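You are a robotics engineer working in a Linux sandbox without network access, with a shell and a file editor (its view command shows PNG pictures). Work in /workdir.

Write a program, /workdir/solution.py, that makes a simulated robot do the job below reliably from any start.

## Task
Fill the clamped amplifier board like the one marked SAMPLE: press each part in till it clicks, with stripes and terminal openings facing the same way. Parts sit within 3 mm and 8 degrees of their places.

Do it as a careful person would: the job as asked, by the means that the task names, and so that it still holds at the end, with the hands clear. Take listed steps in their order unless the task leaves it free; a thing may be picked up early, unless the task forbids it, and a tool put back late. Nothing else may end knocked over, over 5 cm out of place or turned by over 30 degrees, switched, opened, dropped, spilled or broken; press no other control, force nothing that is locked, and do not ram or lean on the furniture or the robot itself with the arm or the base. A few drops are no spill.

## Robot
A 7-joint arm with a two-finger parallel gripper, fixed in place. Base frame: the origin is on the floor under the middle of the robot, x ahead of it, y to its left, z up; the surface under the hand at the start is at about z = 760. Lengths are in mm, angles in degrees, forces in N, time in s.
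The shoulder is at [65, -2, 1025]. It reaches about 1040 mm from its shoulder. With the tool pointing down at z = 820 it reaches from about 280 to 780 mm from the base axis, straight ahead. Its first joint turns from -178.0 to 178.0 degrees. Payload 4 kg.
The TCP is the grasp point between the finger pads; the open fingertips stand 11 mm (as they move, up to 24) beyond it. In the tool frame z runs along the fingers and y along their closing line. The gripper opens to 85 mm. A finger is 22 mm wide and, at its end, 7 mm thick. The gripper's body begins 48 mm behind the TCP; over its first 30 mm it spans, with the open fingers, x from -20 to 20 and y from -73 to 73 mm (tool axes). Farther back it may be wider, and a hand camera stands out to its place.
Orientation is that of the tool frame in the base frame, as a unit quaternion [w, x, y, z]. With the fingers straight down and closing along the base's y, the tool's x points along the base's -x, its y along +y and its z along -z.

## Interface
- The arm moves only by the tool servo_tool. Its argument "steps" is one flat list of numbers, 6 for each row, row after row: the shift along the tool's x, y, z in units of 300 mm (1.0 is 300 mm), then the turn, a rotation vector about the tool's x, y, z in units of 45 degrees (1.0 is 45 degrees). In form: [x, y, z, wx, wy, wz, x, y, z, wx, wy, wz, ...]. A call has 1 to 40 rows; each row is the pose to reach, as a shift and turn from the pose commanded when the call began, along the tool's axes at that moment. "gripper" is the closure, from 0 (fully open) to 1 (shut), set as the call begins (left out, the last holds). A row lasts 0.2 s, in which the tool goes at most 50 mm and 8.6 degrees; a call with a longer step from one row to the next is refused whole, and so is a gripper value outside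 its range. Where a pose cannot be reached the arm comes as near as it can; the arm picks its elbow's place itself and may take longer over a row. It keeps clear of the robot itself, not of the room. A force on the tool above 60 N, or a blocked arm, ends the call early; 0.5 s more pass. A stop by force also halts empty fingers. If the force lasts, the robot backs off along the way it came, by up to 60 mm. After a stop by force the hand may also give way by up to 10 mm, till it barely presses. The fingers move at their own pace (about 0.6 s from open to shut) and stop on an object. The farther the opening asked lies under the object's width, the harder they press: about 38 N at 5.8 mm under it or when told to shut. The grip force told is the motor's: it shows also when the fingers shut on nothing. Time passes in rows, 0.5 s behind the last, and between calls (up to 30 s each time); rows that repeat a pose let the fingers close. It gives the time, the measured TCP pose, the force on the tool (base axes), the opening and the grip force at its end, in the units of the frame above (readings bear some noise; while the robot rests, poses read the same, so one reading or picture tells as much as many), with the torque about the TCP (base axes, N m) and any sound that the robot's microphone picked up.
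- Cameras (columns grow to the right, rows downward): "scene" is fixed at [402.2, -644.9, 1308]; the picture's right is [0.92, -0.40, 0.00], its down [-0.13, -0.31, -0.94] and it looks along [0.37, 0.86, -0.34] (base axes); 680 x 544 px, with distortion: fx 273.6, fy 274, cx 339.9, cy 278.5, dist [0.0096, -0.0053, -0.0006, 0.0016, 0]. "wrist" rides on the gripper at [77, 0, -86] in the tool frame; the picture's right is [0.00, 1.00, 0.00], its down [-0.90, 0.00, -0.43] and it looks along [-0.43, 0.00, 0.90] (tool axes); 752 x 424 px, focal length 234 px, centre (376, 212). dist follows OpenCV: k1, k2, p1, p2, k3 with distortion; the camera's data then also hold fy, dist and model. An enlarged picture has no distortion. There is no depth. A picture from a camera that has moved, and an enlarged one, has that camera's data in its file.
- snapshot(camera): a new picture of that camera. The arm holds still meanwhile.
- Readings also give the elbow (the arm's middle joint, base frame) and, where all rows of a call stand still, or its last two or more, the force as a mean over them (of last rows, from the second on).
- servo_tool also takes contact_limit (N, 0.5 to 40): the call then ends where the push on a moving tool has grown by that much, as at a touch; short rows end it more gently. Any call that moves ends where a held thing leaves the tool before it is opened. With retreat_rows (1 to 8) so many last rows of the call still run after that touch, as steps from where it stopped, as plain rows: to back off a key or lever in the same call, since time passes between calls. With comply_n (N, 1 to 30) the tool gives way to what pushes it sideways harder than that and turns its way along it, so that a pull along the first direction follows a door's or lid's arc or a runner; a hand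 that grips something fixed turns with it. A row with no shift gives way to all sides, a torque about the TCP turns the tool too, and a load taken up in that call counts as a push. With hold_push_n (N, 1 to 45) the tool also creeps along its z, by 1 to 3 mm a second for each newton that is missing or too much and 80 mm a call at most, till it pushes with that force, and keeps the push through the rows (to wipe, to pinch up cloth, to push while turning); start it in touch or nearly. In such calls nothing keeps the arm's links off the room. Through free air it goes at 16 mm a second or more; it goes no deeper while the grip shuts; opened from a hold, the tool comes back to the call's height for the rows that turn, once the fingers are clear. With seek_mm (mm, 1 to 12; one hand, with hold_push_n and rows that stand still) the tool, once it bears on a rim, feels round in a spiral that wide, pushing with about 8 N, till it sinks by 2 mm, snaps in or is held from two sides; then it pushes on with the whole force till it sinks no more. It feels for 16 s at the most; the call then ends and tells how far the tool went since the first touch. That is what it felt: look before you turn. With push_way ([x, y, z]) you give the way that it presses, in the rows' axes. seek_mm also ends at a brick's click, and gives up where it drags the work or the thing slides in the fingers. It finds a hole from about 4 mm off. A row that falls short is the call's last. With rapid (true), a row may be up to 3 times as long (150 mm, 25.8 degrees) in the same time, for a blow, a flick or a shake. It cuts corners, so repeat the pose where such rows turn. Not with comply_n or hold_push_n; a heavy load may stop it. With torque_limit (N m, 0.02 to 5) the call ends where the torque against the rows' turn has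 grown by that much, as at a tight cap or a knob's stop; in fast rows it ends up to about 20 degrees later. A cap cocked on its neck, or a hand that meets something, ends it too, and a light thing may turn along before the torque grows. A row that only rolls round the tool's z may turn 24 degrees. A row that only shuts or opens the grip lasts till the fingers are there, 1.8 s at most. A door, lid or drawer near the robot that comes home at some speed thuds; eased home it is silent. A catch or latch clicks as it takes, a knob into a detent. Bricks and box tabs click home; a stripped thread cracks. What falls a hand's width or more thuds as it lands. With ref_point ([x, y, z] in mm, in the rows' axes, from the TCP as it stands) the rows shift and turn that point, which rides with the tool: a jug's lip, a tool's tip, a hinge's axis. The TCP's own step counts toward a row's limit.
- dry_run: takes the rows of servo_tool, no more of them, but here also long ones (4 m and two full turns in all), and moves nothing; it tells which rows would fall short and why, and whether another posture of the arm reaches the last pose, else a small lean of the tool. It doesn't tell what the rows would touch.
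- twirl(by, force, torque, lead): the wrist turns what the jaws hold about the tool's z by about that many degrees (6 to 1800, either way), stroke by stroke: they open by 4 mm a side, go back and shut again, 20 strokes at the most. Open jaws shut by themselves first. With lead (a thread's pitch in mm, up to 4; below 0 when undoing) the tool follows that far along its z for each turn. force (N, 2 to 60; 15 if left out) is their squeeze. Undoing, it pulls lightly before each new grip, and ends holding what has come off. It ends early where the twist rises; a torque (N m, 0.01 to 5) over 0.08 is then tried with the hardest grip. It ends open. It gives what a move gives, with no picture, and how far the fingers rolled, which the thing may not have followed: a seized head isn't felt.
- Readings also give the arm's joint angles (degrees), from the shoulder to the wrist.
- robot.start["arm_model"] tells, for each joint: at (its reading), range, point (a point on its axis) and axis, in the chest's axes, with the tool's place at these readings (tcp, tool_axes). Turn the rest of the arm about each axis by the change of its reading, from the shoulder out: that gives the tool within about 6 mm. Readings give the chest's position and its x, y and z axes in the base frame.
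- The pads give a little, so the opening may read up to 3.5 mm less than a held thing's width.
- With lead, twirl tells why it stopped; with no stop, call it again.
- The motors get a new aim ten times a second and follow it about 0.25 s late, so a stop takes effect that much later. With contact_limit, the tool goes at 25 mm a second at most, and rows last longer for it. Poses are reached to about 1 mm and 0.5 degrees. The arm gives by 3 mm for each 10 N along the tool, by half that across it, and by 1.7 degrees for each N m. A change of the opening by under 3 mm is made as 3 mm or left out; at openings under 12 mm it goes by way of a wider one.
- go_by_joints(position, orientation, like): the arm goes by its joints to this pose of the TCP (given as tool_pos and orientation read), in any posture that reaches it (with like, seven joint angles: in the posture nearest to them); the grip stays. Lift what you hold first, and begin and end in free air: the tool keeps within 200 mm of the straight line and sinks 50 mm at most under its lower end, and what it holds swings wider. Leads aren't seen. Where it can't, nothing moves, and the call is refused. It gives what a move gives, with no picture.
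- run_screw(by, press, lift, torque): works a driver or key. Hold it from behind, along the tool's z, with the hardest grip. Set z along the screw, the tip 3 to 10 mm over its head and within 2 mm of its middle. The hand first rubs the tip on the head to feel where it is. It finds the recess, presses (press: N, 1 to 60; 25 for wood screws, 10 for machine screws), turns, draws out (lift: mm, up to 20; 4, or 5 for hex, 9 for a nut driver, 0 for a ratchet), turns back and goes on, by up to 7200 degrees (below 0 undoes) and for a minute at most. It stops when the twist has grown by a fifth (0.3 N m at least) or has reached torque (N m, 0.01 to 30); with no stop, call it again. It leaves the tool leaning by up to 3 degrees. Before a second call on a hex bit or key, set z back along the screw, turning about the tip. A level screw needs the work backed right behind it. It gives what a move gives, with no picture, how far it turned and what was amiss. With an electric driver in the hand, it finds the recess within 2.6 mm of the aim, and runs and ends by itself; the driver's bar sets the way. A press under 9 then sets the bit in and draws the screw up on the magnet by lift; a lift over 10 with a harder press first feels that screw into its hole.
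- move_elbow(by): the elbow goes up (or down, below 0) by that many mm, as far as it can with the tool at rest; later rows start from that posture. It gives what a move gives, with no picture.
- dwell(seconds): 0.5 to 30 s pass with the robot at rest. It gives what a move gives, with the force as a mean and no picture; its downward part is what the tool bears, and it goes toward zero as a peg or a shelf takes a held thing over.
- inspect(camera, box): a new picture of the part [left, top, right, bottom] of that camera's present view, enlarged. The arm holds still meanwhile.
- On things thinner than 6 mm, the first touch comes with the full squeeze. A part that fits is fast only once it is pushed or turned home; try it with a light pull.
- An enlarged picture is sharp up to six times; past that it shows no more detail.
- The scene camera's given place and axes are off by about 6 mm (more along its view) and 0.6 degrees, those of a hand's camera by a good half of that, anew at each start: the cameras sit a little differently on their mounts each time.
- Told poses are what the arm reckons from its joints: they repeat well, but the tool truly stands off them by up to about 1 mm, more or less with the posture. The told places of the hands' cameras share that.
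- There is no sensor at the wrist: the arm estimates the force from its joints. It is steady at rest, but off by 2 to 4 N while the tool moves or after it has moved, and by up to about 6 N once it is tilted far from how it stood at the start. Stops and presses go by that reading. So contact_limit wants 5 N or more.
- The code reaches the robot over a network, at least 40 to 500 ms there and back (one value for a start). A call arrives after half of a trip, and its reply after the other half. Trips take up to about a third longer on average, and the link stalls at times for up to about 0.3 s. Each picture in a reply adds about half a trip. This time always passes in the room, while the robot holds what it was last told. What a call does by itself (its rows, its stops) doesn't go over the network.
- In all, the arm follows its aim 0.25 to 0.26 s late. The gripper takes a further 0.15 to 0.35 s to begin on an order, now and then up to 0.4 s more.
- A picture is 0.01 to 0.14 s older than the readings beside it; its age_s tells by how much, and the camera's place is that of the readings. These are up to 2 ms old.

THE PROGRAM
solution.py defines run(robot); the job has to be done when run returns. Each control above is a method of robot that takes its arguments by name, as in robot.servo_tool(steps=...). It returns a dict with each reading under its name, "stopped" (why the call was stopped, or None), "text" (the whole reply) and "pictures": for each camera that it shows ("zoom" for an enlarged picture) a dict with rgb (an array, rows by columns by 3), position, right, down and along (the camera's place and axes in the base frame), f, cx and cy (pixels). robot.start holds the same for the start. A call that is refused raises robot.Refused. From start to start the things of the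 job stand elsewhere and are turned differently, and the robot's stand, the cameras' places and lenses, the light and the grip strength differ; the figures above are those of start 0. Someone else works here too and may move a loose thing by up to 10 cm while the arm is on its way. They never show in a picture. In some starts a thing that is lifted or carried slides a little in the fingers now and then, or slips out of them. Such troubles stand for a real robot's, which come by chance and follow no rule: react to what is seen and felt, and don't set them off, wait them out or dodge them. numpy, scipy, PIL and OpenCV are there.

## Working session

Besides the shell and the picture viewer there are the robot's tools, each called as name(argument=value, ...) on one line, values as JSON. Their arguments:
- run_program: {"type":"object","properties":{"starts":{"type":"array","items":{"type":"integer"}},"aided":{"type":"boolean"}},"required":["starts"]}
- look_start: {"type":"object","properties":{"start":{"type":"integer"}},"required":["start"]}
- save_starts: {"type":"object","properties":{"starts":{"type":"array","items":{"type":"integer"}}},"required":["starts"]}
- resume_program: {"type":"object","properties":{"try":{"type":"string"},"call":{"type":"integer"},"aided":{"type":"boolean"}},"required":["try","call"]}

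Start 0 reads:
time_s: 0.0
tool_pos: [230.7, 398.6, 1086.6]
orientation: [0.001, -0.002, 1.0, 0.0]
force: [0.0, 0.0, 0.0]
torque: [0.0, 0.0, 0.0]
opening: 85.2
grasp_force: 0.0
joint angles: [64.5, 16.7, -3.0, 79.1, 0.9, 84.1, 112.7]
elbow: [117.1, 106.9, 1428.1]
chest position: [-0.0, -0.1, 1024.9]
chest axes: [[1.0, 0.0004, 0.0], [-0.0004, 1.0, 0.0], [0.0, 0.0, 1.0]]
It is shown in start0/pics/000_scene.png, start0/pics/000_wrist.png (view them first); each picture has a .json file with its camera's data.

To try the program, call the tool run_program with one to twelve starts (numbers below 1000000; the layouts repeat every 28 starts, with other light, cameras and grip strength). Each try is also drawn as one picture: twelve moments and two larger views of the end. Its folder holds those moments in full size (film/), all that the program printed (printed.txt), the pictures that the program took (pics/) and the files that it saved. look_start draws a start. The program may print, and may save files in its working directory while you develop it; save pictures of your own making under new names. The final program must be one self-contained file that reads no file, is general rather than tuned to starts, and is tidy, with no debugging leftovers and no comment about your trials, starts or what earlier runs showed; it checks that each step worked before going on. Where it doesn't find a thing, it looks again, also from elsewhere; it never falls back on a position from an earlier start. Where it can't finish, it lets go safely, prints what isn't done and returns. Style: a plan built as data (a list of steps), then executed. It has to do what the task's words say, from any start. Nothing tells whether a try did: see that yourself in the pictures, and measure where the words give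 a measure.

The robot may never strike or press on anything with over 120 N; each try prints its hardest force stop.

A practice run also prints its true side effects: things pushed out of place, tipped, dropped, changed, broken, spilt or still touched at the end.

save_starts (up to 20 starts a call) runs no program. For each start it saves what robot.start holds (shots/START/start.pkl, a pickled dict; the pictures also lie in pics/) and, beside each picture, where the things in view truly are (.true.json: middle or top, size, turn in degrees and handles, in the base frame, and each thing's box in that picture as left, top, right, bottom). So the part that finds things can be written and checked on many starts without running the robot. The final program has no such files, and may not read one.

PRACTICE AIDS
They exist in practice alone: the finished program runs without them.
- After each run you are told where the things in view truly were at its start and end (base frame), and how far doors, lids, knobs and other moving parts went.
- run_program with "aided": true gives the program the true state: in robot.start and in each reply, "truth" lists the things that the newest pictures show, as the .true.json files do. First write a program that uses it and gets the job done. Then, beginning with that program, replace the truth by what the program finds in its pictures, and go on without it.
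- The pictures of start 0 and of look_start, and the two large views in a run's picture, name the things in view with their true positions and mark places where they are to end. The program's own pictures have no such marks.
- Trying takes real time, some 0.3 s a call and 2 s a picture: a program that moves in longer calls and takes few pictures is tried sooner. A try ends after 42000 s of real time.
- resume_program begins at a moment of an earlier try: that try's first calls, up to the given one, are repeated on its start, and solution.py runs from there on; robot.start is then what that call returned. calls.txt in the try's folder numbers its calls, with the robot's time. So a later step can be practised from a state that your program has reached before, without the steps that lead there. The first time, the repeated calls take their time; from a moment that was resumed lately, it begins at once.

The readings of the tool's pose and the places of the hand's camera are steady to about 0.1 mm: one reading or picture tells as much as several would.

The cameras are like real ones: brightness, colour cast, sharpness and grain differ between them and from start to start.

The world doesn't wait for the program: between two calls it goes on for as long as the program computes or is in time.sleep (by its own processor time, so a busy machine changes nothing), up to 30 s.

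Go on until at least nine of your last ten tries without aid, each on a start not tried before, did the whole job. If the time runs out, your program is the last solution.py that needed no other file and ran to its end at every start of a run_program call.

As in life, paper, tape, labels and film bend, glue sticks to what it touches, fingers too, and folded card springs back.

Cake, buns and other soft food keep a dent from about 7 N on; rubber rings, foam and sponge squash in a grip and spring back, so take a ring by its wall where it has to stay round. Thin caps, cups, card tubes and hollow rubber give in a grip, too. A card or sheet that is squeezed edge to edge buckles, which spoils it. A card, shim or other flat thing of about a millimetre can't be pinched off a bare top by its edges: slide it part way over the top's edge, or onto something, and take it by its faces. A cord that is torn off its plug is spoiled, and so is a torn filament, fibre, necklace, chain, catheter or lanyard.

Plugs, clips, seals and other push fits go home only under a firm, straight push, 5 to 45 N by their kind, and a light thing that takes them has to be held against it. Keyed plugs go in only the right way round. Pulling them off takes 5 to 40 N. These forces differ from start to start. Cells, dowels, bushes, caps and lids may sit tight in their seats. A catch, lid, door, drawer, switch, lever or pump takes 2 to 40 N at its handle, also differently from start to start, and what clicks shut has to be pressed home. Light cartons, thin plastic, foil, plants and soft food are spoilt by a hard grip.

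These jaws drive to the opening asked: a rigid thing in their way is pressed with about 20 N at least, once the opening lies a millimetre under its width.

```bash
cd /workdir; ls -laR . | head -50; cat start0/pics/*.json
```

```text
.:
total 16
drwxr-xr-x  4 agent agent 4096 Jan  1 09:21 .
drwxr-xr-x 22 root  root  4096 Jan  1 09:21 ..
drwxr-xr-x  2 agent agent 4096 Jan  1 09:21 pics
drwxr-xr-x  3 agent agent 4096 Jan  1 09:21 start0

./pics:
total 8
drwxr-xr-x 2 agent agent 4096 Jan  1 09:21 .
drwxr-xr-x 4 agent agent 4096 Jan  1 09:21 ..

./start0:
total 12
drwxr-xr-x 3 agent agent 4096 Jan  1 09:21 .
drwxr-xr-x 4 agent agent 4096 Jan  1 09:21 ..
drwxr-xr-x 2 agent agent 4096 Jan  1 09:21 pics

./start0/pics:
total 1000
drwxr-xr-x 2 agent agent   4096 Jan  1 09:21 .
drwxr-xr-x 3 agent agent   4096 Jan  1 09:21 ..
-rw-r--r-- 1 agent agent    275 Jan  1  1970 000_scene.json
-rw-r--r-- 1 agent agent 516754 Jan  1  1970 000_scene.png
-rw-r--r-- 1 agent agent    193 Jan  1  1970 000_wrist.json
-rw-r--r-- 1 agent agent 483424 Jan  1  1970 000_wrist.png
{"position": [402.2, -644.9, 1308.0], "right": [0.9173, -0.3982, 0.0], "down": [-0.1347, -0.3103, -0.941], "along": [0.3747, 0.8632, -0.3383], "f": 273.6, "cx": 339.9, "cy": 278.5, "fy": 274.0, "dist": [0.0096, -0.0053, -0.0006, 0.0016, 0], "model": "radial", "age_s": 0.036}{"position": [153.9, 398.0, 1172.7], "right": [-0.0033, 1.0, 0.0004], "down": [0.9023, 0.0029, 0.4312], "along": [0.4312, 0.0018, -0.9023], "f": 233.9, "cx": 376.0, "cy": 212.0, "age_s": 0.047}
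```

View /workdir/start0/pics/000_scene.png

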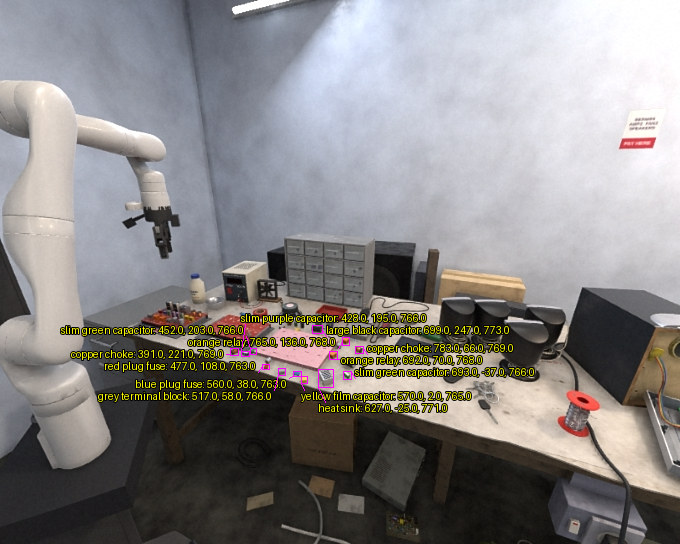

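View /workdir/start0/pics/000_wrist.png

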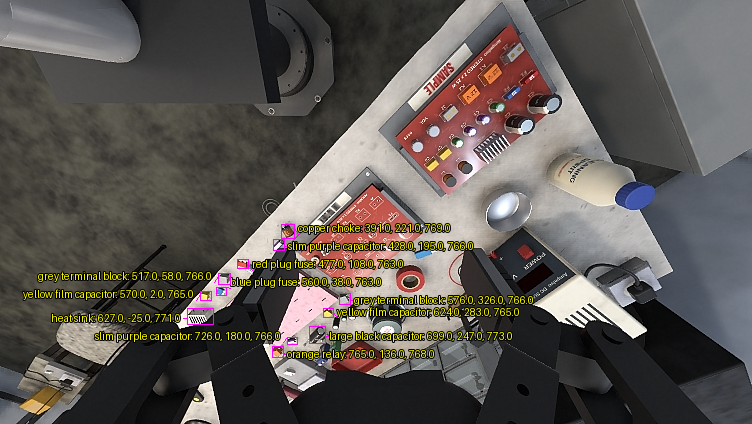

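save_starts(starts=[0,1,2,3,4,5,6,7,8,9,10,11,12,13])

```text
shots/0: start.pkl, pics/000_scene.true.json, pics/000_wrist.true.json
shots/1: start.pkl, pics/000_scene.true.json, pics/000_wrist.true.json
shots/2: start.pkl, pics/000_scene.true.json, pics/000_wrist.true.json
shots/3: start.pkl, pics/000_scene.true.json, pics/000_wrist.true.json
shots/4: start.pkl, pics/000_scene.true.json, pics/000_wrist.true.json
shots/5: start.pkl, pics/000_scene.true.json, pics/000_wrist.true.json
shots/6: start.pkl, pics/000_scene.true.json, pics/000_wrist.true.json
shots/7: start.pkl, pics/000_scene.true.json, pics/000_wrist.true.json
shots/8: start.pkl, pics/000_scene.true.json, pics/000_wrist.true.json
shots/9: start.pkl, pics/000_scene.true.json, pics/000_wrist.true.json
shots/10: start.pkl, pics/000_scene.true.json, pics/000_wrist.true.json
shots/11: start.pkl, pics/000_scene.true.json, pics/000_wrist.true.json
shots/12: start.pkl, pics/000_scene.true.json, pics/000_wrist.true.json
shots/13: start.pkl, pics/000_scene.true.json, pics/000_wrist.true.json
```

```bash
cd /workdir; nproc; free -g; python3 -V; python3 -c "import cv2, scipy, numpy; print(cv2.__version__, scipy.__version__, numpy.__version__)"; pip list 2>/dev/null; which gcc g++ cc
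```

```text
2
               total        used        free      shared  buff/cache   available
Mem:               3           0           3           0           0           3
Swap:              0           0           0
Python 3.13.15
4.12.0 1.16.1 2.3.5which: no gcc in (/usr/local/sbin:/usr/local/bin:/usr/sbin:/usr/bin:/sbin:/bin)
which: no g++ in (/usr/local/sbin:/usr/local/bin:/usr/sbin:/usr/bin:/sbin:/bin)
which: no cc in (/usr/local/sbin:/usr/local/bin:/usr/sbin:/usr/bin:/sbin:/bin)
```

```bash
cd /workdir; ls -R shots/0; cat shots/0/pics/000_scene.true.json; echo; cat shots/0/pics/000_wrist.true.json; python3 -c "
import pickle
d=pickle.load(open('shots/0/start.pkl','rb'))
for k,v in d.items():
    if k=='pictures':
        for c,p in v.items(): print(c,{a:(b if a!='rgb' else b.shape) for a,b in p.items()})
    else: print(k,v)
"
```

```text
shots/0:
pics
start.pkl

shots/0/pics:
000_scene.json
000_scene.png
000_scene.true.json
000_wrist.json
000_wrist.png
000_wrist.true.json
{"time_s": 0.0, "things": [{"name": "red plug fuse", "centre": [477.0, 108.0, 763.0], "size": [19.0, 5.0, 18.0], "yaw": 71.0, "tilt": 90, "foot_top_z": [760.0, 765.0], "box": [262, 364, 269, 369]}, {"name": "blue plug fuse", "centre": [560.0, 38.0, 763.0], "size": [19.0, 5.0, 18.0], "yaw": -37.0, "tilt": 90, "foot_top_z": [760.0, 765.0], "box": [293, 371, 301, 376]}, {"name": "yellow film capacitor", "centre": [570.0, 2.0, 765.0], "size": [18.0, 10.0, 21.0], "yaw": -20.0, "tilt": 90, "foot_top_z": [760.0, 770.0], "box": [301, 376, 307, 383]}, {"name": "yellow film capacitor", "centre": [624.0, 283.0, 765.0], "size": [18.0, 10.0, 21.0], "yaw": 42.0, "tilt": 90, "foot_top_z": [760.0, 770.0]}, {"name": "grey terminal block", "centre": [576.0, 326.0, 766.0], "size": [20.0, 12.0, 21.0], "yaw":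 21.0, "tilt": 90, "foot_top_z": [760.0, 772.0]}, {"name": "grey terminal block", "centre": [517.0, 58.0, 766.0], "size": [20.0, 12.0, 21.0], "yaw": 167.0, "tilt": 90, "foot_top_z": [760.0, 772.0], "box": [278, 368, 285, 375]}, {"name": "orange relay", "centre": [692.0, 70.0, 768.0], "size": [20.0, 16.0, 22.0], "yaw": -157.0, "tilt": 90, "foot_top_z": [760.0, 776.0], "box": [329, 351, 337, 359]}, {"name": "orange relay", "centre": [765.0, 136.0, 768.0], "size": [20.0, 16.0, 22.0], "yaw": 28.0, "tilt": 90, "foot_top_z": [760.0, 776.0], "box": [342, 337, 349, 345]}, {"name": "copper choke", "centre": [783.0, 66.0, 769.0], "size": [18.0, 18.0, 24.0], "yaw": 125.0, "tilt": 90, "foot_top_z": [760.0, 778.0], "box": [355, 346, 363, 353]}, {"name": "copper choke", "centre": [391.0, 221.0, 769.0], "size": [18.0, 18.0, 24.0], "yaw": -158.0, "tilt": 90, "foot_top_z": [760.0, 778.0], "box": [230, 348, 238, 355]}, {"name": "slim green capacitor", "centre": [452.0, 203.0, 766.0], "size": [13.0, 13.0, 26.0], "yaw": 113.0, "tilt": 90, "foot_top_z": [759.0, 774.0], "box": [250, 348, 256, 354]}, {"name": "slim green capacitor", "centre": [693.0, -37.0, 766.0], "size": [13.0, 13.0, 26.0], "yaw": -77.0, "tilt": 90, "foot_top_z": [760.0, 773.0], "box": [343, 371, 351, 379]}, {"name": "slim purple capacitor", "centre": [726.0, 180.0, 766.0], "size": [13.0, 13.0, 26.0], "yaw": 111.0, "tilt": 90, "foot_top_z": [760.0, 773.0]}, {"name": "slim purple capacitor", "centre": [428.0, 195.0, 766.0], "size": [13.0, 13.0, 26.0], "yaw": -45.0, "tilt": 90, "foot_top_z": [760.0, 773.0], "box": [241, 351, 249, 356]}, {"name": "heat sink", "centre": [627.0, -25.0, 771.0], "size": [40.0, 22.0, 35.0], "yaw": 90.0, "tilt": 90, "foot_top_z": [760.0, 782.0], "box": [318, 369, 333, 387]}, {"name": "large black capacitor",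 "centre": [699.0, 247.0, 773.0], "size": [25.0, 25.0, 41.0], "yaw": 52.0, "tilt": 90, "foot_top_z": [755.0, 790.0], "box": [312, 325, 322, 333]}]}
{"time_s": 0.0, "things": [{"name": "red plug fuse", "centre": [477.0, 108.0, 763.0], "size": [19.0, 5.0, 18.0], "yaw": 71.0, "tilt": 90, "foot_top_z": [760.0, 765.0], "box": [237, 259, 248, 268]}, {"name": "blue plug fuse", "centre": [560.0, 38.0, 763.0], "size": [19.0, 5.0, 18.0], "yaw": -37.0, "tilt": 90, "foot_top_z": [760.0, 765.0], "box": [216, 287, 226, 295]}, {"name": "yellow film capacitor", "centre": [570.0, 2.0, 765.0], "size": [18.0, 10.0, 21.0], "yaw": -20.0, "tilt": 90, "foot_top_z": [760.0, 770.0], "box": [200, 291, 211, 300]}, {"name": "yellow film capacitor", "centre": [624.0, 283.0, 765.0], "size": [18.0, 10.0, 21.0], "yaw": 42.0, "tilt": 90, "foot_top_z": [760.0, 770.0], "box": [323, 308, 333, 317]}, {"name": "grey terminal block", "centre": [576.0, 326.0, 766.0], "size": [20.0, 12.0, 21.0], "yaw": 21.0, "tilt": 90, "foot_top_z": [760.0, 772.0], "box": [339, 293, 350, 304]}, {"name": "grey terminal block", "centre": [517.0, 58.0, 766.0], "size": [20.0, 12.0, 21.0], "yaw": 167.0, "tilt": 90, "foot_top_z": [760.0, 772.0], "box": [218, 273, 230, 284]}, {"name": "orange relay", "centre": [692.0, 70.0, 768.0], "size": [20.0, 16.0, 22.0], "yaw": -157.0, "tilt": 90, "foot_top_z": [760.0, 776.0]}, {"name": "orange relay", "centre": [765.0, 136.0, 768.0], "size": [20.0, 16.0, 22.0], "yaw": 28.0, "tilt": 90, "foot_top_z": [760.0, 776.0], "box": [272, 346, 283, 357]}, {"name": "copper choke", "centre": [783.0, 66.0, 769.0], "size": [18.0, 18.0, 24.0], "yaw": 125.0, "tilt": 90, "foot_top_z": [760.0, 778.0]}, {"name": "copper choke", "centre": [391.0, 221.0, 769.0], "size": [18.0, 18.0, 24.0], "yaw": -158.0, "tilt": 90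, "foot_top_z": [760.0, 778.0], "box": [281, 224, 294, 238]}, {"name": "slim green capacitor", "centre": [452.0, 203.0, 766.0], "size": [13.0, 13.0, 26.0], "yaw": 113.0, "tilt": 90, "foot_top_z": [759.0, 774.0]}, {"name": "slim green capacitor", "centre": [693.0, -37.0, 766.0], "size": [13.0, 13.0, 26.0], "yaw": -77.0, "tilt": 90, "foot_top_z": [760.0, 773.0]}, {"name": "slim purple capacitor", "centre": [726.0, 180.0, 766.0], "size": [13.0, 13.0, 26.0], "yaw": 111.0, "tilt": 90, "foot_top_z": [760.0, 773.0], "box": [287, 337, 297, 344]}, {"name": "slim purple capacitor", "centre": [428.0, 195.0, 766.0], "size": [13.0, 13.0, 26.0], "yaw": -45.0, "tilt": 90, "foot_top_z": [760.0, 773.0], "box": [273, 239, 284, 250]}, {"name": "heat sink", "centre": [627.0, -25.0, 771.0], "size": [40.0, 22.0, 35.0], "yaw": 90.0, "tilt": 90, "foot_top_z": [760.0, 782.0], "box": [187, 308, 213, 324]}, {"name": "large black capacitor", "centre": [699.0, 247.0, 773.0], "size": [25.0, 25.0, 41.0], "yaw": 52.0, "tilt": 90, "foot_top_z": [755.0, 790.0], "box": [309, 326, 325, 343]}]}stopped None
text time_s: 0.0
tool_pos: [230.7, 398.6, 1086.6]
orientation: [0.001, -0.002, 1.0, 0.0]
force: [0.0, 0.0, 0.0]
torque: [0.0, 0.0, 0.0]
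opening: 85.2
grasp_force: 0.0
joint angles: [64.5, 16.7, -3.0, 79.1, 0.9, 84.1, 112.7]
elbow: [117.1, 106.9, 1428.1]
chest position: [-0.0, -0.1, 1024.9]
chest axes: [[1.0, 0.0004, 0.0], [-0.0004, 1.0, 0.0], [0.0, 0.0, 1.0]]
time_s 0.0
tool_pos [230.7, 398.6, 1086.6]
orientation [0.001, -0.002, 1.0, 0.0]
force [0.0, 0.0, 0.0]
torque [0.0, 0.0, 0.0]
opening 85.2
grasp_force 0.0
joint angles [64.5, 16.7, -3.0, 79.1, 0.9, 84.1, 112.7]
elbow [117.1, 106.9, 1428.1]
chest position [-0.0, -0.1, 1024.9]
chest axes [[1.0, 0.0004, 0.0], [-0.0004, 1.0, 0.0], [0.0, 0.0, 1.0]]
scene {'position': array([ 402.2, -644.9, 1308. ]), 'right': array([ 0.9173, -0.3982,  0.    ]), 'down': array([-0.1347, -0.3103, -0.941 ]), 'along': array([ 0.3747,  0.8632, -0.3383]), 'f': 273.6, 'cx': 339.9, 'cy': 278.5, 'fy': 274.0, 'dist': array([ 0.0096, -0.0053, -0.0006,  0.0016,  0.    ]), 'model': 'radial', 'age_s': 0.036, 'rgb': (544, 680, 3)}
wrist {'position': array([ 153.9,  398. , 1172.7]), 'right': array([-3.3e-03,  1.0e+00,  4.0e-04]), 'down': array([0.9023, 0.0029, 0.4312]), 'along': array([ 0.4312,  0.0018, -0.9023]), 'f': 233.9, 'cx': 376.0, 'cy': 212.0, 'age_s': 0.047, 'rgb': (424, 752, 3)}
arm_model {'at': [64.54, 16.72, -2.99, 79.11, 0.93, 84.14, 112.7], 'range': [[-175.0, 175.0], [-126.0, 126.0], [-175.0, 175.0], [2.0, 145.0], [-175.0, 175.0], [-117.0, 117.0], [-175.0, 175.0]], 'point': [[60.0, 0.0, -128.4], [64.9, -2.3, 0.0], [96.6, 49.6, 201.5], [116.8, 106.7, 403.1], [190.3, 300.7, 382.1], [230.4, 398.1, 371.4], [230.5, 398.3, 203.9]], 'axis': [[0.0, 0.0, 1.0], [-0.9029, 0.4299, 0.0], [-0.1237, -0.2598, -0.9577], [-0.9231, 0.3842, 0.015], [-0.3808, -0.9191, 0.1011], [-0.9239, 0.3827, -0.0011], [-0.0014, -0.0004, 1.0]], 'slides': [False, False, False, False, False, False, False], 'tcp':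 [230.7, 398.3, 61.9], 'tool_axes': [[-1.0, -0.0035, -0.0014], [-0.0035, 1.0, 0.0004], [0.0014, 0.0004, -1.0]]}
```

save_starts(starts=[14,15,16,17,18,19,20,21,22,23,24,25,26,27])

```text
shots/14: start.pkl, pics/000_scene.true.json, pics/000_wrist.true.json
shots/15: start.pkl, pics/000_scene.true.json, pics/000_wrist.true.json
shots/16: start.pkl, pics/000_scene.true.json, pics/000_wrist.true.json
shots/17: start.pkl, pics/000_scene.true.json, pics/000_wrist.true.json
shots/18: start.pkl, pics/000_scene.true.json, pics/000_wrist.true.json
shots/19: start.pkl, pics/000_scene.true.json, pics/000_wrist.true.json
shots/20: start.pkl, pics/000_scene.true.json, pics/000_wrist.true.json
shots/21: start.pkl, pics/000_scene.true.json, pics/000_wrist.true.json
shots/22: start.pkl, pics/000_scene.true.json, pics/000_wrist.true.json
shots/23: start.pkl, pics/000_scene.true.json, pics/000_wrist.true.json
shots/24: start.pkl, pics/000_scene.true.json, pics/000_wrist.true.json
shots/25: start.pkl, pics/000_scene.true.json, pics/000_wrist.true.json
shots/26: start.pkl, pics/000_scene.true.json, pics/000_wrist.true.json
shots/27: start.pkl, pics/000_scene.true.json, pics/000_wrist.true.json
```

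```bash
cd /workdir; python3 -c "
import pickle, json, numpy as np, cv2
from collections import Counter
for s in range(28):
    d=pickle.load(open(f'shots/{s}/start.pkl','rb'))
    t=json.load(open(f'shots/{s}/pics/000_scene.true.json'))['things']
    c=np.array([x['centre'] for x in t])
    print(s,d['tool_pos'],d['orientation'],len(t),c.min(0),c.max(0), d['scene']['position'],round(d['wrist']['f']), set(x['tilt'] for x in t))
    print('    ',dict(Counter(x['name'] for x in t)))
ims=[pickle.load(open(f'shots/{s}/start.pkl','rb'))['wrist']['rgb'][:,:,::-1] for s in range(28)]
for k in range(0,28,6):
    L=ims[k:k+6]
    while len(L)<6: L.append(L[0]*0)
    cv2.imwrite(f'/tmp/w{k}.png',np.vstack([np.hstack(L[i:i+2]) for i in (0,2,4)]))
"
```

```text
Traceback (most recent call last):
  File "<string>", line 8, in <module>
    print(s,d['tool_pos'],d['orientation'],len(t),c.min(0),c.max(0), d['scene']['position'],round(d['wrist']['f']), set(x['tilt'] for x in t))
                                                                     ~^^^^^^^^^
KeyError: 'scene'
```

View /tmp/w0.png

```text
The path /tmp/w0.png does not exist. Please provide a valid path.
```

```bash
cd /workdir; python3 -c "
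import pickle, json, numpy as np, cv2
from collections import Counter
for s in range(28):
    d=pickle.load(open(f'shots/{s}/start.pkl','rb'))
    t=json.load(open(f'shots/{s}/pics/000_scene.true.json'))['things']
    c=np.array([x['centre'] for x in t])
    P=d['pictures']
    print(s,d['tool_pos'],d['orientation'],len(t),c.min(0),c.max(0), P['scene']['position'],round(P['wrist']['f']), set(x['tilt'] for x in t))
    print('    ',dict(Counter(x['name'] for x in t)))
ims=[pickle.load(open(f'shots/{s}/start.pkl','rb'))['pictures']['wrist']['rgb'][:,:,::-1] for s in range(28)]
for k in range(0,28,6):
    L=ims[k:k+6]
    while len(L)<6: L.append(L[0]*0)
    cv2.imwrite(f'/tmp/w{k}.png',np.vstack([np.hstack(L[i:i+2]) for i in (0,2,4)]))
"
```

```text
0 [230.7, 398.6, 1086.6] [0.001, -0.002, 1.0, 0.0] 16 [391. -37. 763.] [783. 326. 773.] [ 402.2 -644.9 1308. ] 234 {90}
     {'red plug fuse': 1, 'blue plug fuse': 1, 'yellow film capacitor': 2, 'grey terminal block': 2, 'orange relay': 2, 'copper choke': 2, 'slim green capacitor': 2, 'slim purple capacitor': 2, 'heat sink': 1, 'large black capacitor': 1}
1 [326.8, 380.9, 1037.2] [0.0, -0.001, 1.0, 0.0] 16 [481.  46. 763.] [835. 393. 775.] [ 400.2 -645.4 1466.3] 234 {90, 98}
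     {'red plug fuse': 1, 'blue plug fuse': 1, 'yellow film capacitor': 2, 'grey terminal block': 2, 'orange relay': 2, 'copper choke': 2, 'slim green capacitor': 2, 'slim purple capacitor': 2, 'heat sink': 1, 'large black capacitor': 1}
2 [343.5, 259.2, 1120.0] [0.0, 0.0, 1.0, 0.0] 16 [332. 100. 763.] [696. 480. 773.] [  55.1  499.1 1308.5] 234 {90, 116}
     {'red plug fuse': 1, 'blue plug fuse': 1, 'yellow film capacitor': 2, 'grey terminal block': 2, 'orange relay': 2, 'copper choke': 2, 'slim green capacitor': 2, 'slim purple capacitor': 2, 'heat sink': 1, 'large black capacitor': 1}
3 [293.5, 302.2, 1044.7] [0.0, 0.002, 1.0, 0.0] 16 [456. -15. 763.] [827. 297. 782.] [  54.1 -646.  1469.9] 234 {0, 9, 90, 118}
     {'red plug fuse': 1, 'blue plug fuse': 1, 'yellow film capacitor': 2, 'grey terminal block': 2, 'orange relay': 2, 'copper choke': 2, 'slim green capacitor': 2, 'slim purple capacitor': 2, 'heat sink': 1, 'large black capacitor': 1}
4 [450.1, 94.1, 1076.3] [0.0, 0.0, 1.0, 0.0] 16 [378.  71. 763.] [730. 383. 789.] [ 402.3  647.3 1465.3] 234 {0, 90}
     {'red plug fuse': 1, 'blue plug fuse': 1, 'yellow film capacitor': 2, 'grey terminal block': 2, 'orange relay': 2, 'copper choke': 2, 'slim green capacitor': 2, 'slim purple capacitor': 2, 'heat sink': 1, 'large black capacitor': 1}
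5 [317.2, 362.6, 1067.3] [-0.001, 0.001, 1.0, 0.001] 16 [468.  38. 763.] [858. 418. 782.] [ 223.1  648.2 1305.4] 234 {0, 25, 90, 89}
     {'red plug fuse': 1, 'blue plug fuse': 1, 'yellow film capacitor': 2, 'grey terminal block': 2, 'orange relay': 2, 'copper choke': 2, 'slim green capacitor': 2, 'slim purple capacitor': 2, 'heat sink': 1, 'large black capacitor': 1}
6 [448.8, 102.6, 1121.9] [0.0, 0.0, 1.0, 0.0] 16 [340.  96. 763.] [747. 479. 780.] [ 223.8 -646.  1309.2] 234 {0, 1, 90}
     {'red plug fuse': 1, 'blue plug fuse': 1, 'yellow film capacitor': 2, 'grey terminal block': 2, 'orange relay': 2, 'copper choke': 2, 'slim green capacitor': 2, 'slim purple capacitor': 2, 'heat sink': 1, 'large black capacitor': 1}
7 [422.5, 180.9, 1047.8] [0.0, -0.001, 1.0, 0.0] 16 [366.  65. 763.] [812. 434. 772.] [ 221.  -645.3 1306.6] 234 {90, 92, 95}
     {'red plug fuse': 1, 'blue plug fuse': 1, 'yellow film capacitor': 2, 'grey terminal block': 2, 'orange relay': 2, 'copper choke': 2, 'slim green capacitor': 2, 'slim purple capacitor': 2, 'heat sink': 1, 'large black capacitor': 1}
8 [271.5, 371.0, 1064.6] [0.001, 0.001, 1.0, -0.001] 16 [322.  63. 763.] [712. 413. 780.] [  50.  -645.8 1466. ] 234 {0, 90}
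     {'blue plug fuse': 1, 'yellow film capacitor': 2, 'grey terminal block': 2, 'orange relay': 2, 'copper choke': 2, 'slim green capacitor': 2, 'slim purple capacitor': 2, 'heat sink': 1, 'large black capacitor': 2}
9 [483.0, 249.1, 1062.4] [0.0, 0.0, 1.0, 0.0] 16 [362. 111. 763.] [717. 508. 782.] [  52.8  496.3 1306.5] 234 {0, 90}
     {'red plug fuse': 1, 'blue plug fuse': 1, 'yellow film capacitor': 2, 'grey terminal block': 2, 'orange relay': 2, 'copper choke': 2, 'slim green capacitor': 2, 'slim purple capacitor': 2, 'heat sink': 1, 'large black capacitor': 1}
10 [421.3, 105.5, 1122.0] [0.001, -0.002, 1.0, 0.0] 16 [360.  55. 763.] [762. 428. 781.] [  54.4  646.9 1308.2] 234 {0, 90}
     {'red plug fuse': 1, 'blue plug fuse': 1, 'yellow film capacitor': 2, 'grey terminal block': 2, 'orange relay': 2, 'copper choke': 2, 'slim green capacitor': 2, 'slim purple capacitor': 2, 'heat sink': 1, 'large black capacitor': 1}
11 [344.3, 295.8, 1089.7] [-0.001, -0.001, 1.0, 0.002] 16 [344.  76. 763.] [736. 464. 785.] [  53.  -645.8 1307.3] 234 {0, 90}
     {'red plug fuse': 1, 'blue plug fuse': 1, 'yellow film capacitor': 2, 'grey terminal block': 2, 'orange relay': 2, 'copper choke': 2, 'slim green capacitor': 2, 'slim purple capacitor': 2, 'heat sink': 1, 'large black capacitor': 1}
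12 [446.7, 109.1, 1122.2] [0.001, 0.0, 1.0, 0.0] 16 [357. 114. 763.] [741. 509. 785.] [ 398.9 -644.7 1467.6] 234 {0, 90}
     {'red plug fuse': 1, 'blue plug fuse': 1, 'yellow film capacitor': 2, 'grey terminal block': 2, 'orange relay': 2, 'copper choke': 2, 'slim green capacitor': 2, 'slim purple capacitor': 2, 'heat sink': 1, 'large black capacitor': 1}
13 [464.3, 40.5, 1060.8] [0.0, 0.0, 1.0, -0.001] 16 [403.  33. 763.] [750. 381. 786.] [ 399.5  496.9 1465. ] 234 {0, 90, 99, 93}
     {'red plug fuse': 1, 'blue plug fuse': 1, 'yellow film capacitor': 2, 'grey terminal block': 2, 'orange relay': 2, 'copper choke': 2, 'slim green capacitor': 2, 'slim purple capacitor': 2, 'heat sink': 1, 'large black capacitor': 1}
14 [455.9, 55.7, 1031.9] [0.0, 0.0, 1.0, -0.001] 16 [346. 145. 763.] [731. 478. 782.] [  54.5 -496.7 1309.6] 234 {0, 90, 180, 95}
     {'red plug fuse': 1, 'blue plug fuse': 1, 'yellow film capacitor': 2, 'grey terminal block': 2, 'orange relay': 2, 'copper choke': 2, 'slim green capacitor': 2, 'slim purple capacitor': 2, 'heat sink': 1, 'large black capacitor': 1}
15 [451.3, 86.9, 1082.3] [0.0, 0.0, 1.0, 0.0] 16 [383.  90. 763.] [798. 472. 780.] [  52.4  497.4 1466.6] 234 {0, 90}
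     {'red plug fuse': 1, 'blue plug fuse': 1, 'yellow film capacitor': 2, 'grey terminal block': 2, 'orange relay': 2, 'copper choke': 2, 'slim green capacitor': 2, 'slim purple capacitor': 2, 'heat sink': 1, 'large black capacitor': 1}
16 [400.0, 279.4, 1100.3] [0.0, 0.0, 1.0, 0.0] 16 [327.  74. 763.] [735. 425. 785.] [  53.4  496.5 1306.7] 234 {0, 90}
     {'red plug fuse': 1, 'blue plug fuse': 1, 'yellow film capacitor': 2, 'grey terminal block': 2, 'orange relay': 2, 'copper choke': 2, 'slim green capacitor': 2, 'slim purple capacitor': 2, 'heat sink': 1, 'large black capacitor': 1}
17 [336.4, 313.4, 1090.2] [0.0, 0.0, 1.0, 0.0] 16 [412. -38. 763.] [780. 360. 781.] [ 400.7 -495.  1308.2] 234 {0, 1, 90}
     {'red plug fuse': 1, 'blue plug fuse': 1, 'yellow film capacitor': 2, 'grey terminal block': 2, 'orange relay': 2, 'copper choke': 2, 'slim green capacitor': 2, 'slim purple capacitor': 2, 'heat sink': 1, 'large black capacitor': 1}
18 [417.2, 194.2, 1083.1] [0.001, 0.0, 1.0, 0.001] 16 [258.  51. 763.] [664. 430. 781.] [ 402.5 -645.1 1308. ] 234 {0, 90, 114}
     {'red plug fuse': 1, 'blue plug fuse': 1, 'yellow film capacitor': 2, 'grey terminal block': 2, 'orange relay': 2, 'copper choke': 2, 'slim green capacitor': 2, 'slim purple capacitor': 2, 'heat sink': 1, 'large black capacitor': 1}
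19 [356.9, 289.7, 1063.1] [0.0, 0.0, 1.0, 0.001] 16 [279. 162. 763.] [666. 534. 788.] [ 399.6  647.2 1468.3] 234 {0, 90}
     {'red plug fuse': 1, 'blue plug fuse': 1, 'yellow film capacitor': 2, 'grey terminal block': 2, 'orange relay': 2, 'copper choke': 2, 'slim green capacitor': 2, 'slim purple capacitor': 2, 'heat sink': 1, 'large black capacitor': 1}
20 [499.2, -144.2, 1037.9] [0.0, 0.0, 1.0, -0.001] 16 [ 513. -335.  763.] [748. 101. 779.] [ 403.   645.9 1467.1] 234 {0, 1, 90}
     {'red plug fuse': 1, 'blue plug fuse': 1, 'yellow film capacitor': 2, 'grey terminal block': 2, 'orange relay': 2, 'copper choke': 2, 'slim green capacitor': 2, 'slim purple capacitor': 2, 'heat sink': 1, 'large black capacitor': 1}
21 [475.5, 122.3, 1048.5] [0.0, 0.0, 1.0, 0.0] 16 [373.  24. 763.] [783. 430. 789.] [ 220.2 -494.5 1468. ] 234 {0, 90}
     {'red plug fuse': 1, 'blue plug fuse': 1, 'yellow film capacitor': 2, 'grey terminal block': 2, 'orange relay': 2, 'copper choke': 2, 'slim green capacitor': 2, 'slim purple capacitor': 2, 'heat sink': 1, 'large black capacitor': 1}
22 [375.9, 234.3, 1064.7] [0.0, -0.001, 1.0, 0.0] 16 [441. -11. 763.] [841. 364. 787.] [  55.3  500.1 1307.4] 234 {0, 90}
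     {'red plug fuse': 1, 'blue plug fuse': 1, 'yellow film capacitor': 2, 'grey terminal block': 2, 'orange relay': 2, 'copper choke': 2, 'slim green capacitor': 2, 'slim purple capacitor': 2, 'heat sink': 1, 'large black capacitor': 1}
23 [259.4, 379.9, 1064.5] [0.0, 0.0, 1.0, 0.0] 16 [315.  40. 763.] [682. 419. 772.] [  51. -645. 1467.] 234 {90, 117, 95}
     {'red plug fuse': 1, 'blue plug fuse': 1, 'yellow film capacitor': 2, 'grey terminal block': 2, 'orange relay': 2, 'copper choke': 2, 'slim green capacitor': 2, 'slim purple capacitor': 2, 'heat sink': 1, 'large black capacitor': 1}
24 [452.1, -81.8, 1060.0] [-0.001, -0.001, 1.0, 0.0] 16 [376.  64. 763.] [736. 435. 780.] [  52.6  496.2 1308.8] 234 {0, 113, 90, 25}
     {'red plug fuse': 1, 'blue plug fuse': 1, 'yellow film capacitor': 2, 'grey terminal block': 2, 'orange relay': 2, 'copper choke': 2, 'slim green capacitor': 2, 'slim purple capacitor': 2, 'heat sink': 1, 'large black capacitor': 1}
25 [423.7, -20.8, 1078.0] [0.001, 0.0, 1.0, 0.0] 16 [326. -10. 763.] [722. 461. 781.] [  54.   499.3 1465.7] 234 {0, 1, 90}
     {'red plug fuse': 1, 'blue plug fuse': 1, 'yellow film capacitor': 2, 'grey terminal block': 2, 'orange relay': 2, 'copper choke': 2, 'slim green capacitor': 2, 'slim purple capacitor': 2, 'heat sink': 1, 'large black capacitor': 1}
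26 [448.4, 49.6, 1032.6] [0.001, 0.001, 1.0, 0.0] 16 [307.  34. 763.] [781. 479. 786.] [  53.8  499.3 1465.6] 234 {72, 1, 90}
     {'red plug fuse': 1, 'blue plug fuse': 1, 'yellow film capacitor': 2, 'grey terminal block': 2, 'orange relay': 2, 'copper choke': 2, 'slim green capacitor': 2, 'slim purple capacitor': 2, 'heat sink': 1, 'large black capacitor': 1}
27 [450.6, 102.3, 1088.1] [0.0, 0.0, 1.0, 0.0] 16 [405.  54. 763.] [790. 398. 788.] [  54.5 -496.9 1308.1] 234 {0, 90, 119}
     {'red plug fuse': 1, 'blue plug fuse': 1, 'yellow film capacitor': 2, 'grey terminal block': 2, 'orange relay': 2, 'copper choke': 2, 'slim green capacitor': 2, 'slim purple capacitor': 2, 'heat sink': 1, 'large black capacitor': 1}
```

View /tmp/w0.png

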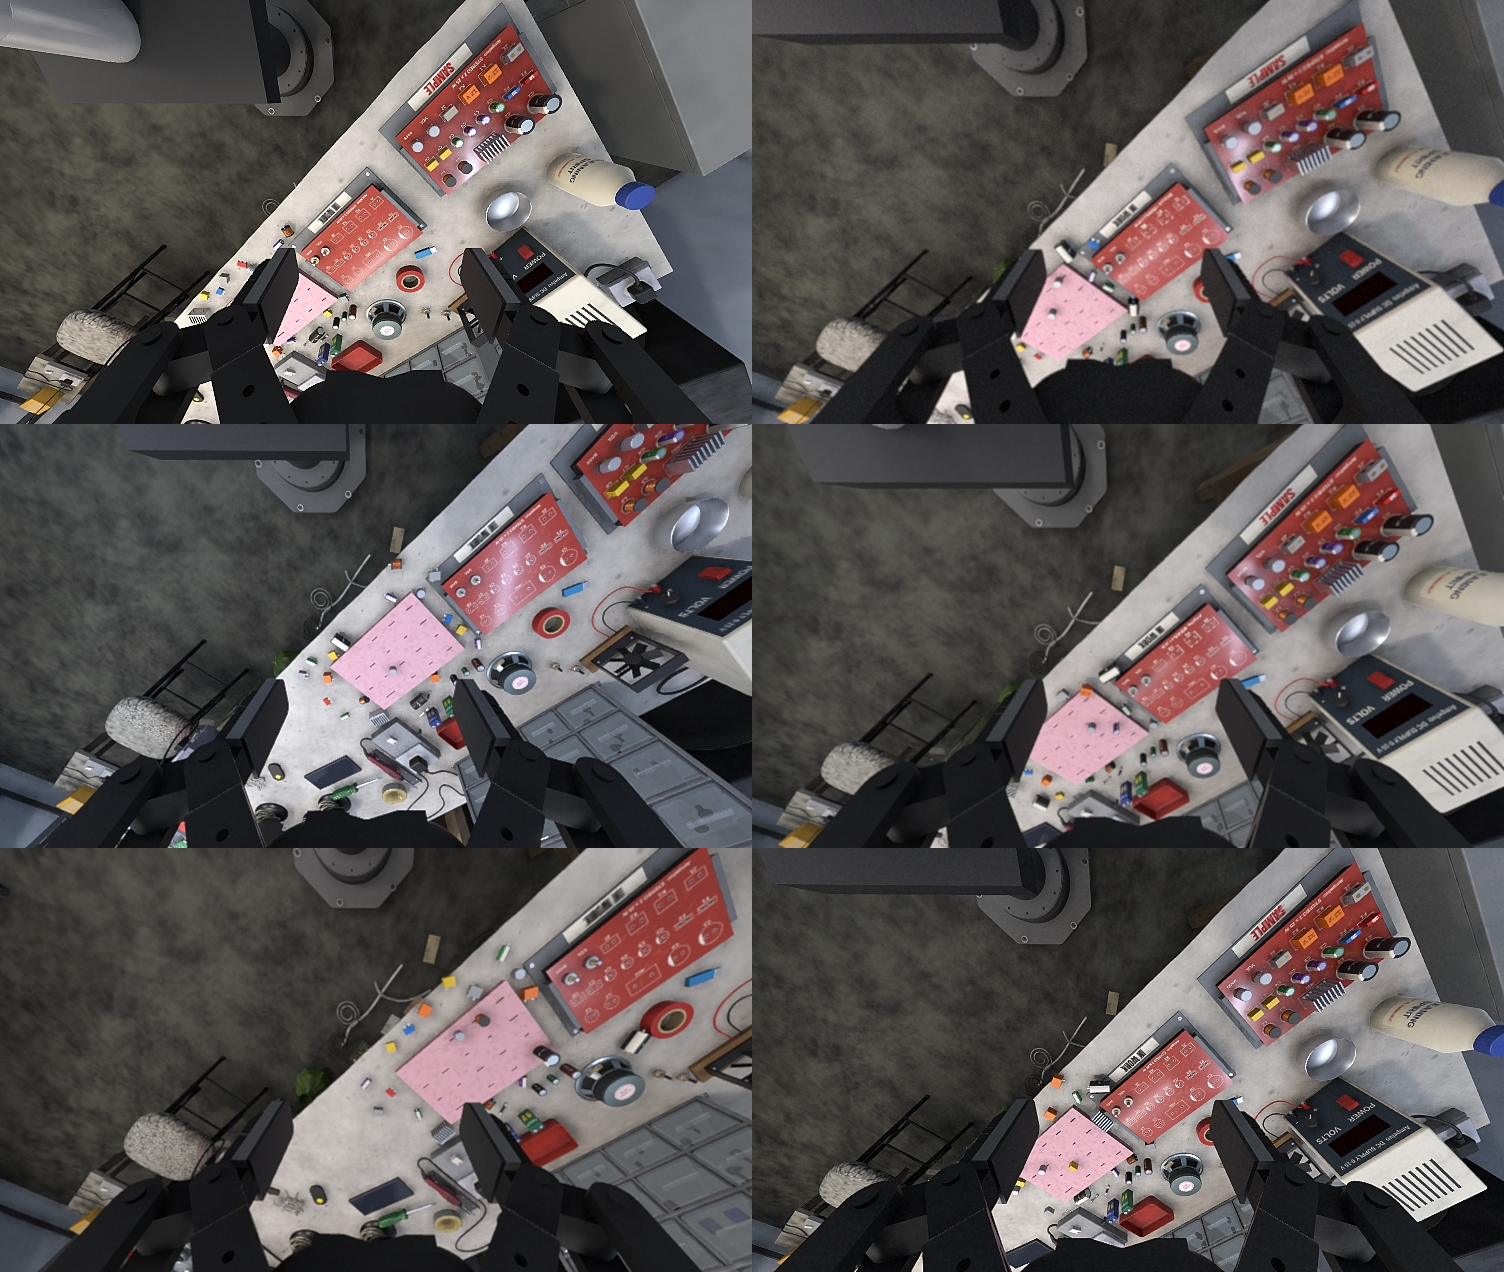

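look_start(start=4)

```text
time_s: 0.0
tool_pos: [450.1, 94.1, 1076.3]
orientation: [0.0, 0.0, 1.0, 0.0]
force: [0.0, 0.0, 0.0]
torque: [0.0, 0.0, 0.0]
opening: 85.1
grasp_force: 0.1
joint angles: [-31.1, 24.4, -66.9, 85.2, 22.5, 85.1, 144.1]
elbow: [200.0, -95.0, 1410.1]
chest position: [-0.1, -0.1, 1024.8]
chest axes: [[1.0, 0.0004, 0.0], [-0.0004, 1.0, 0.0], [0.0, 0.0, 1.0]]
pictures: runs/003_start4/pics/000_scene.png, runs/003_start4/pics/000_wrist.png
```

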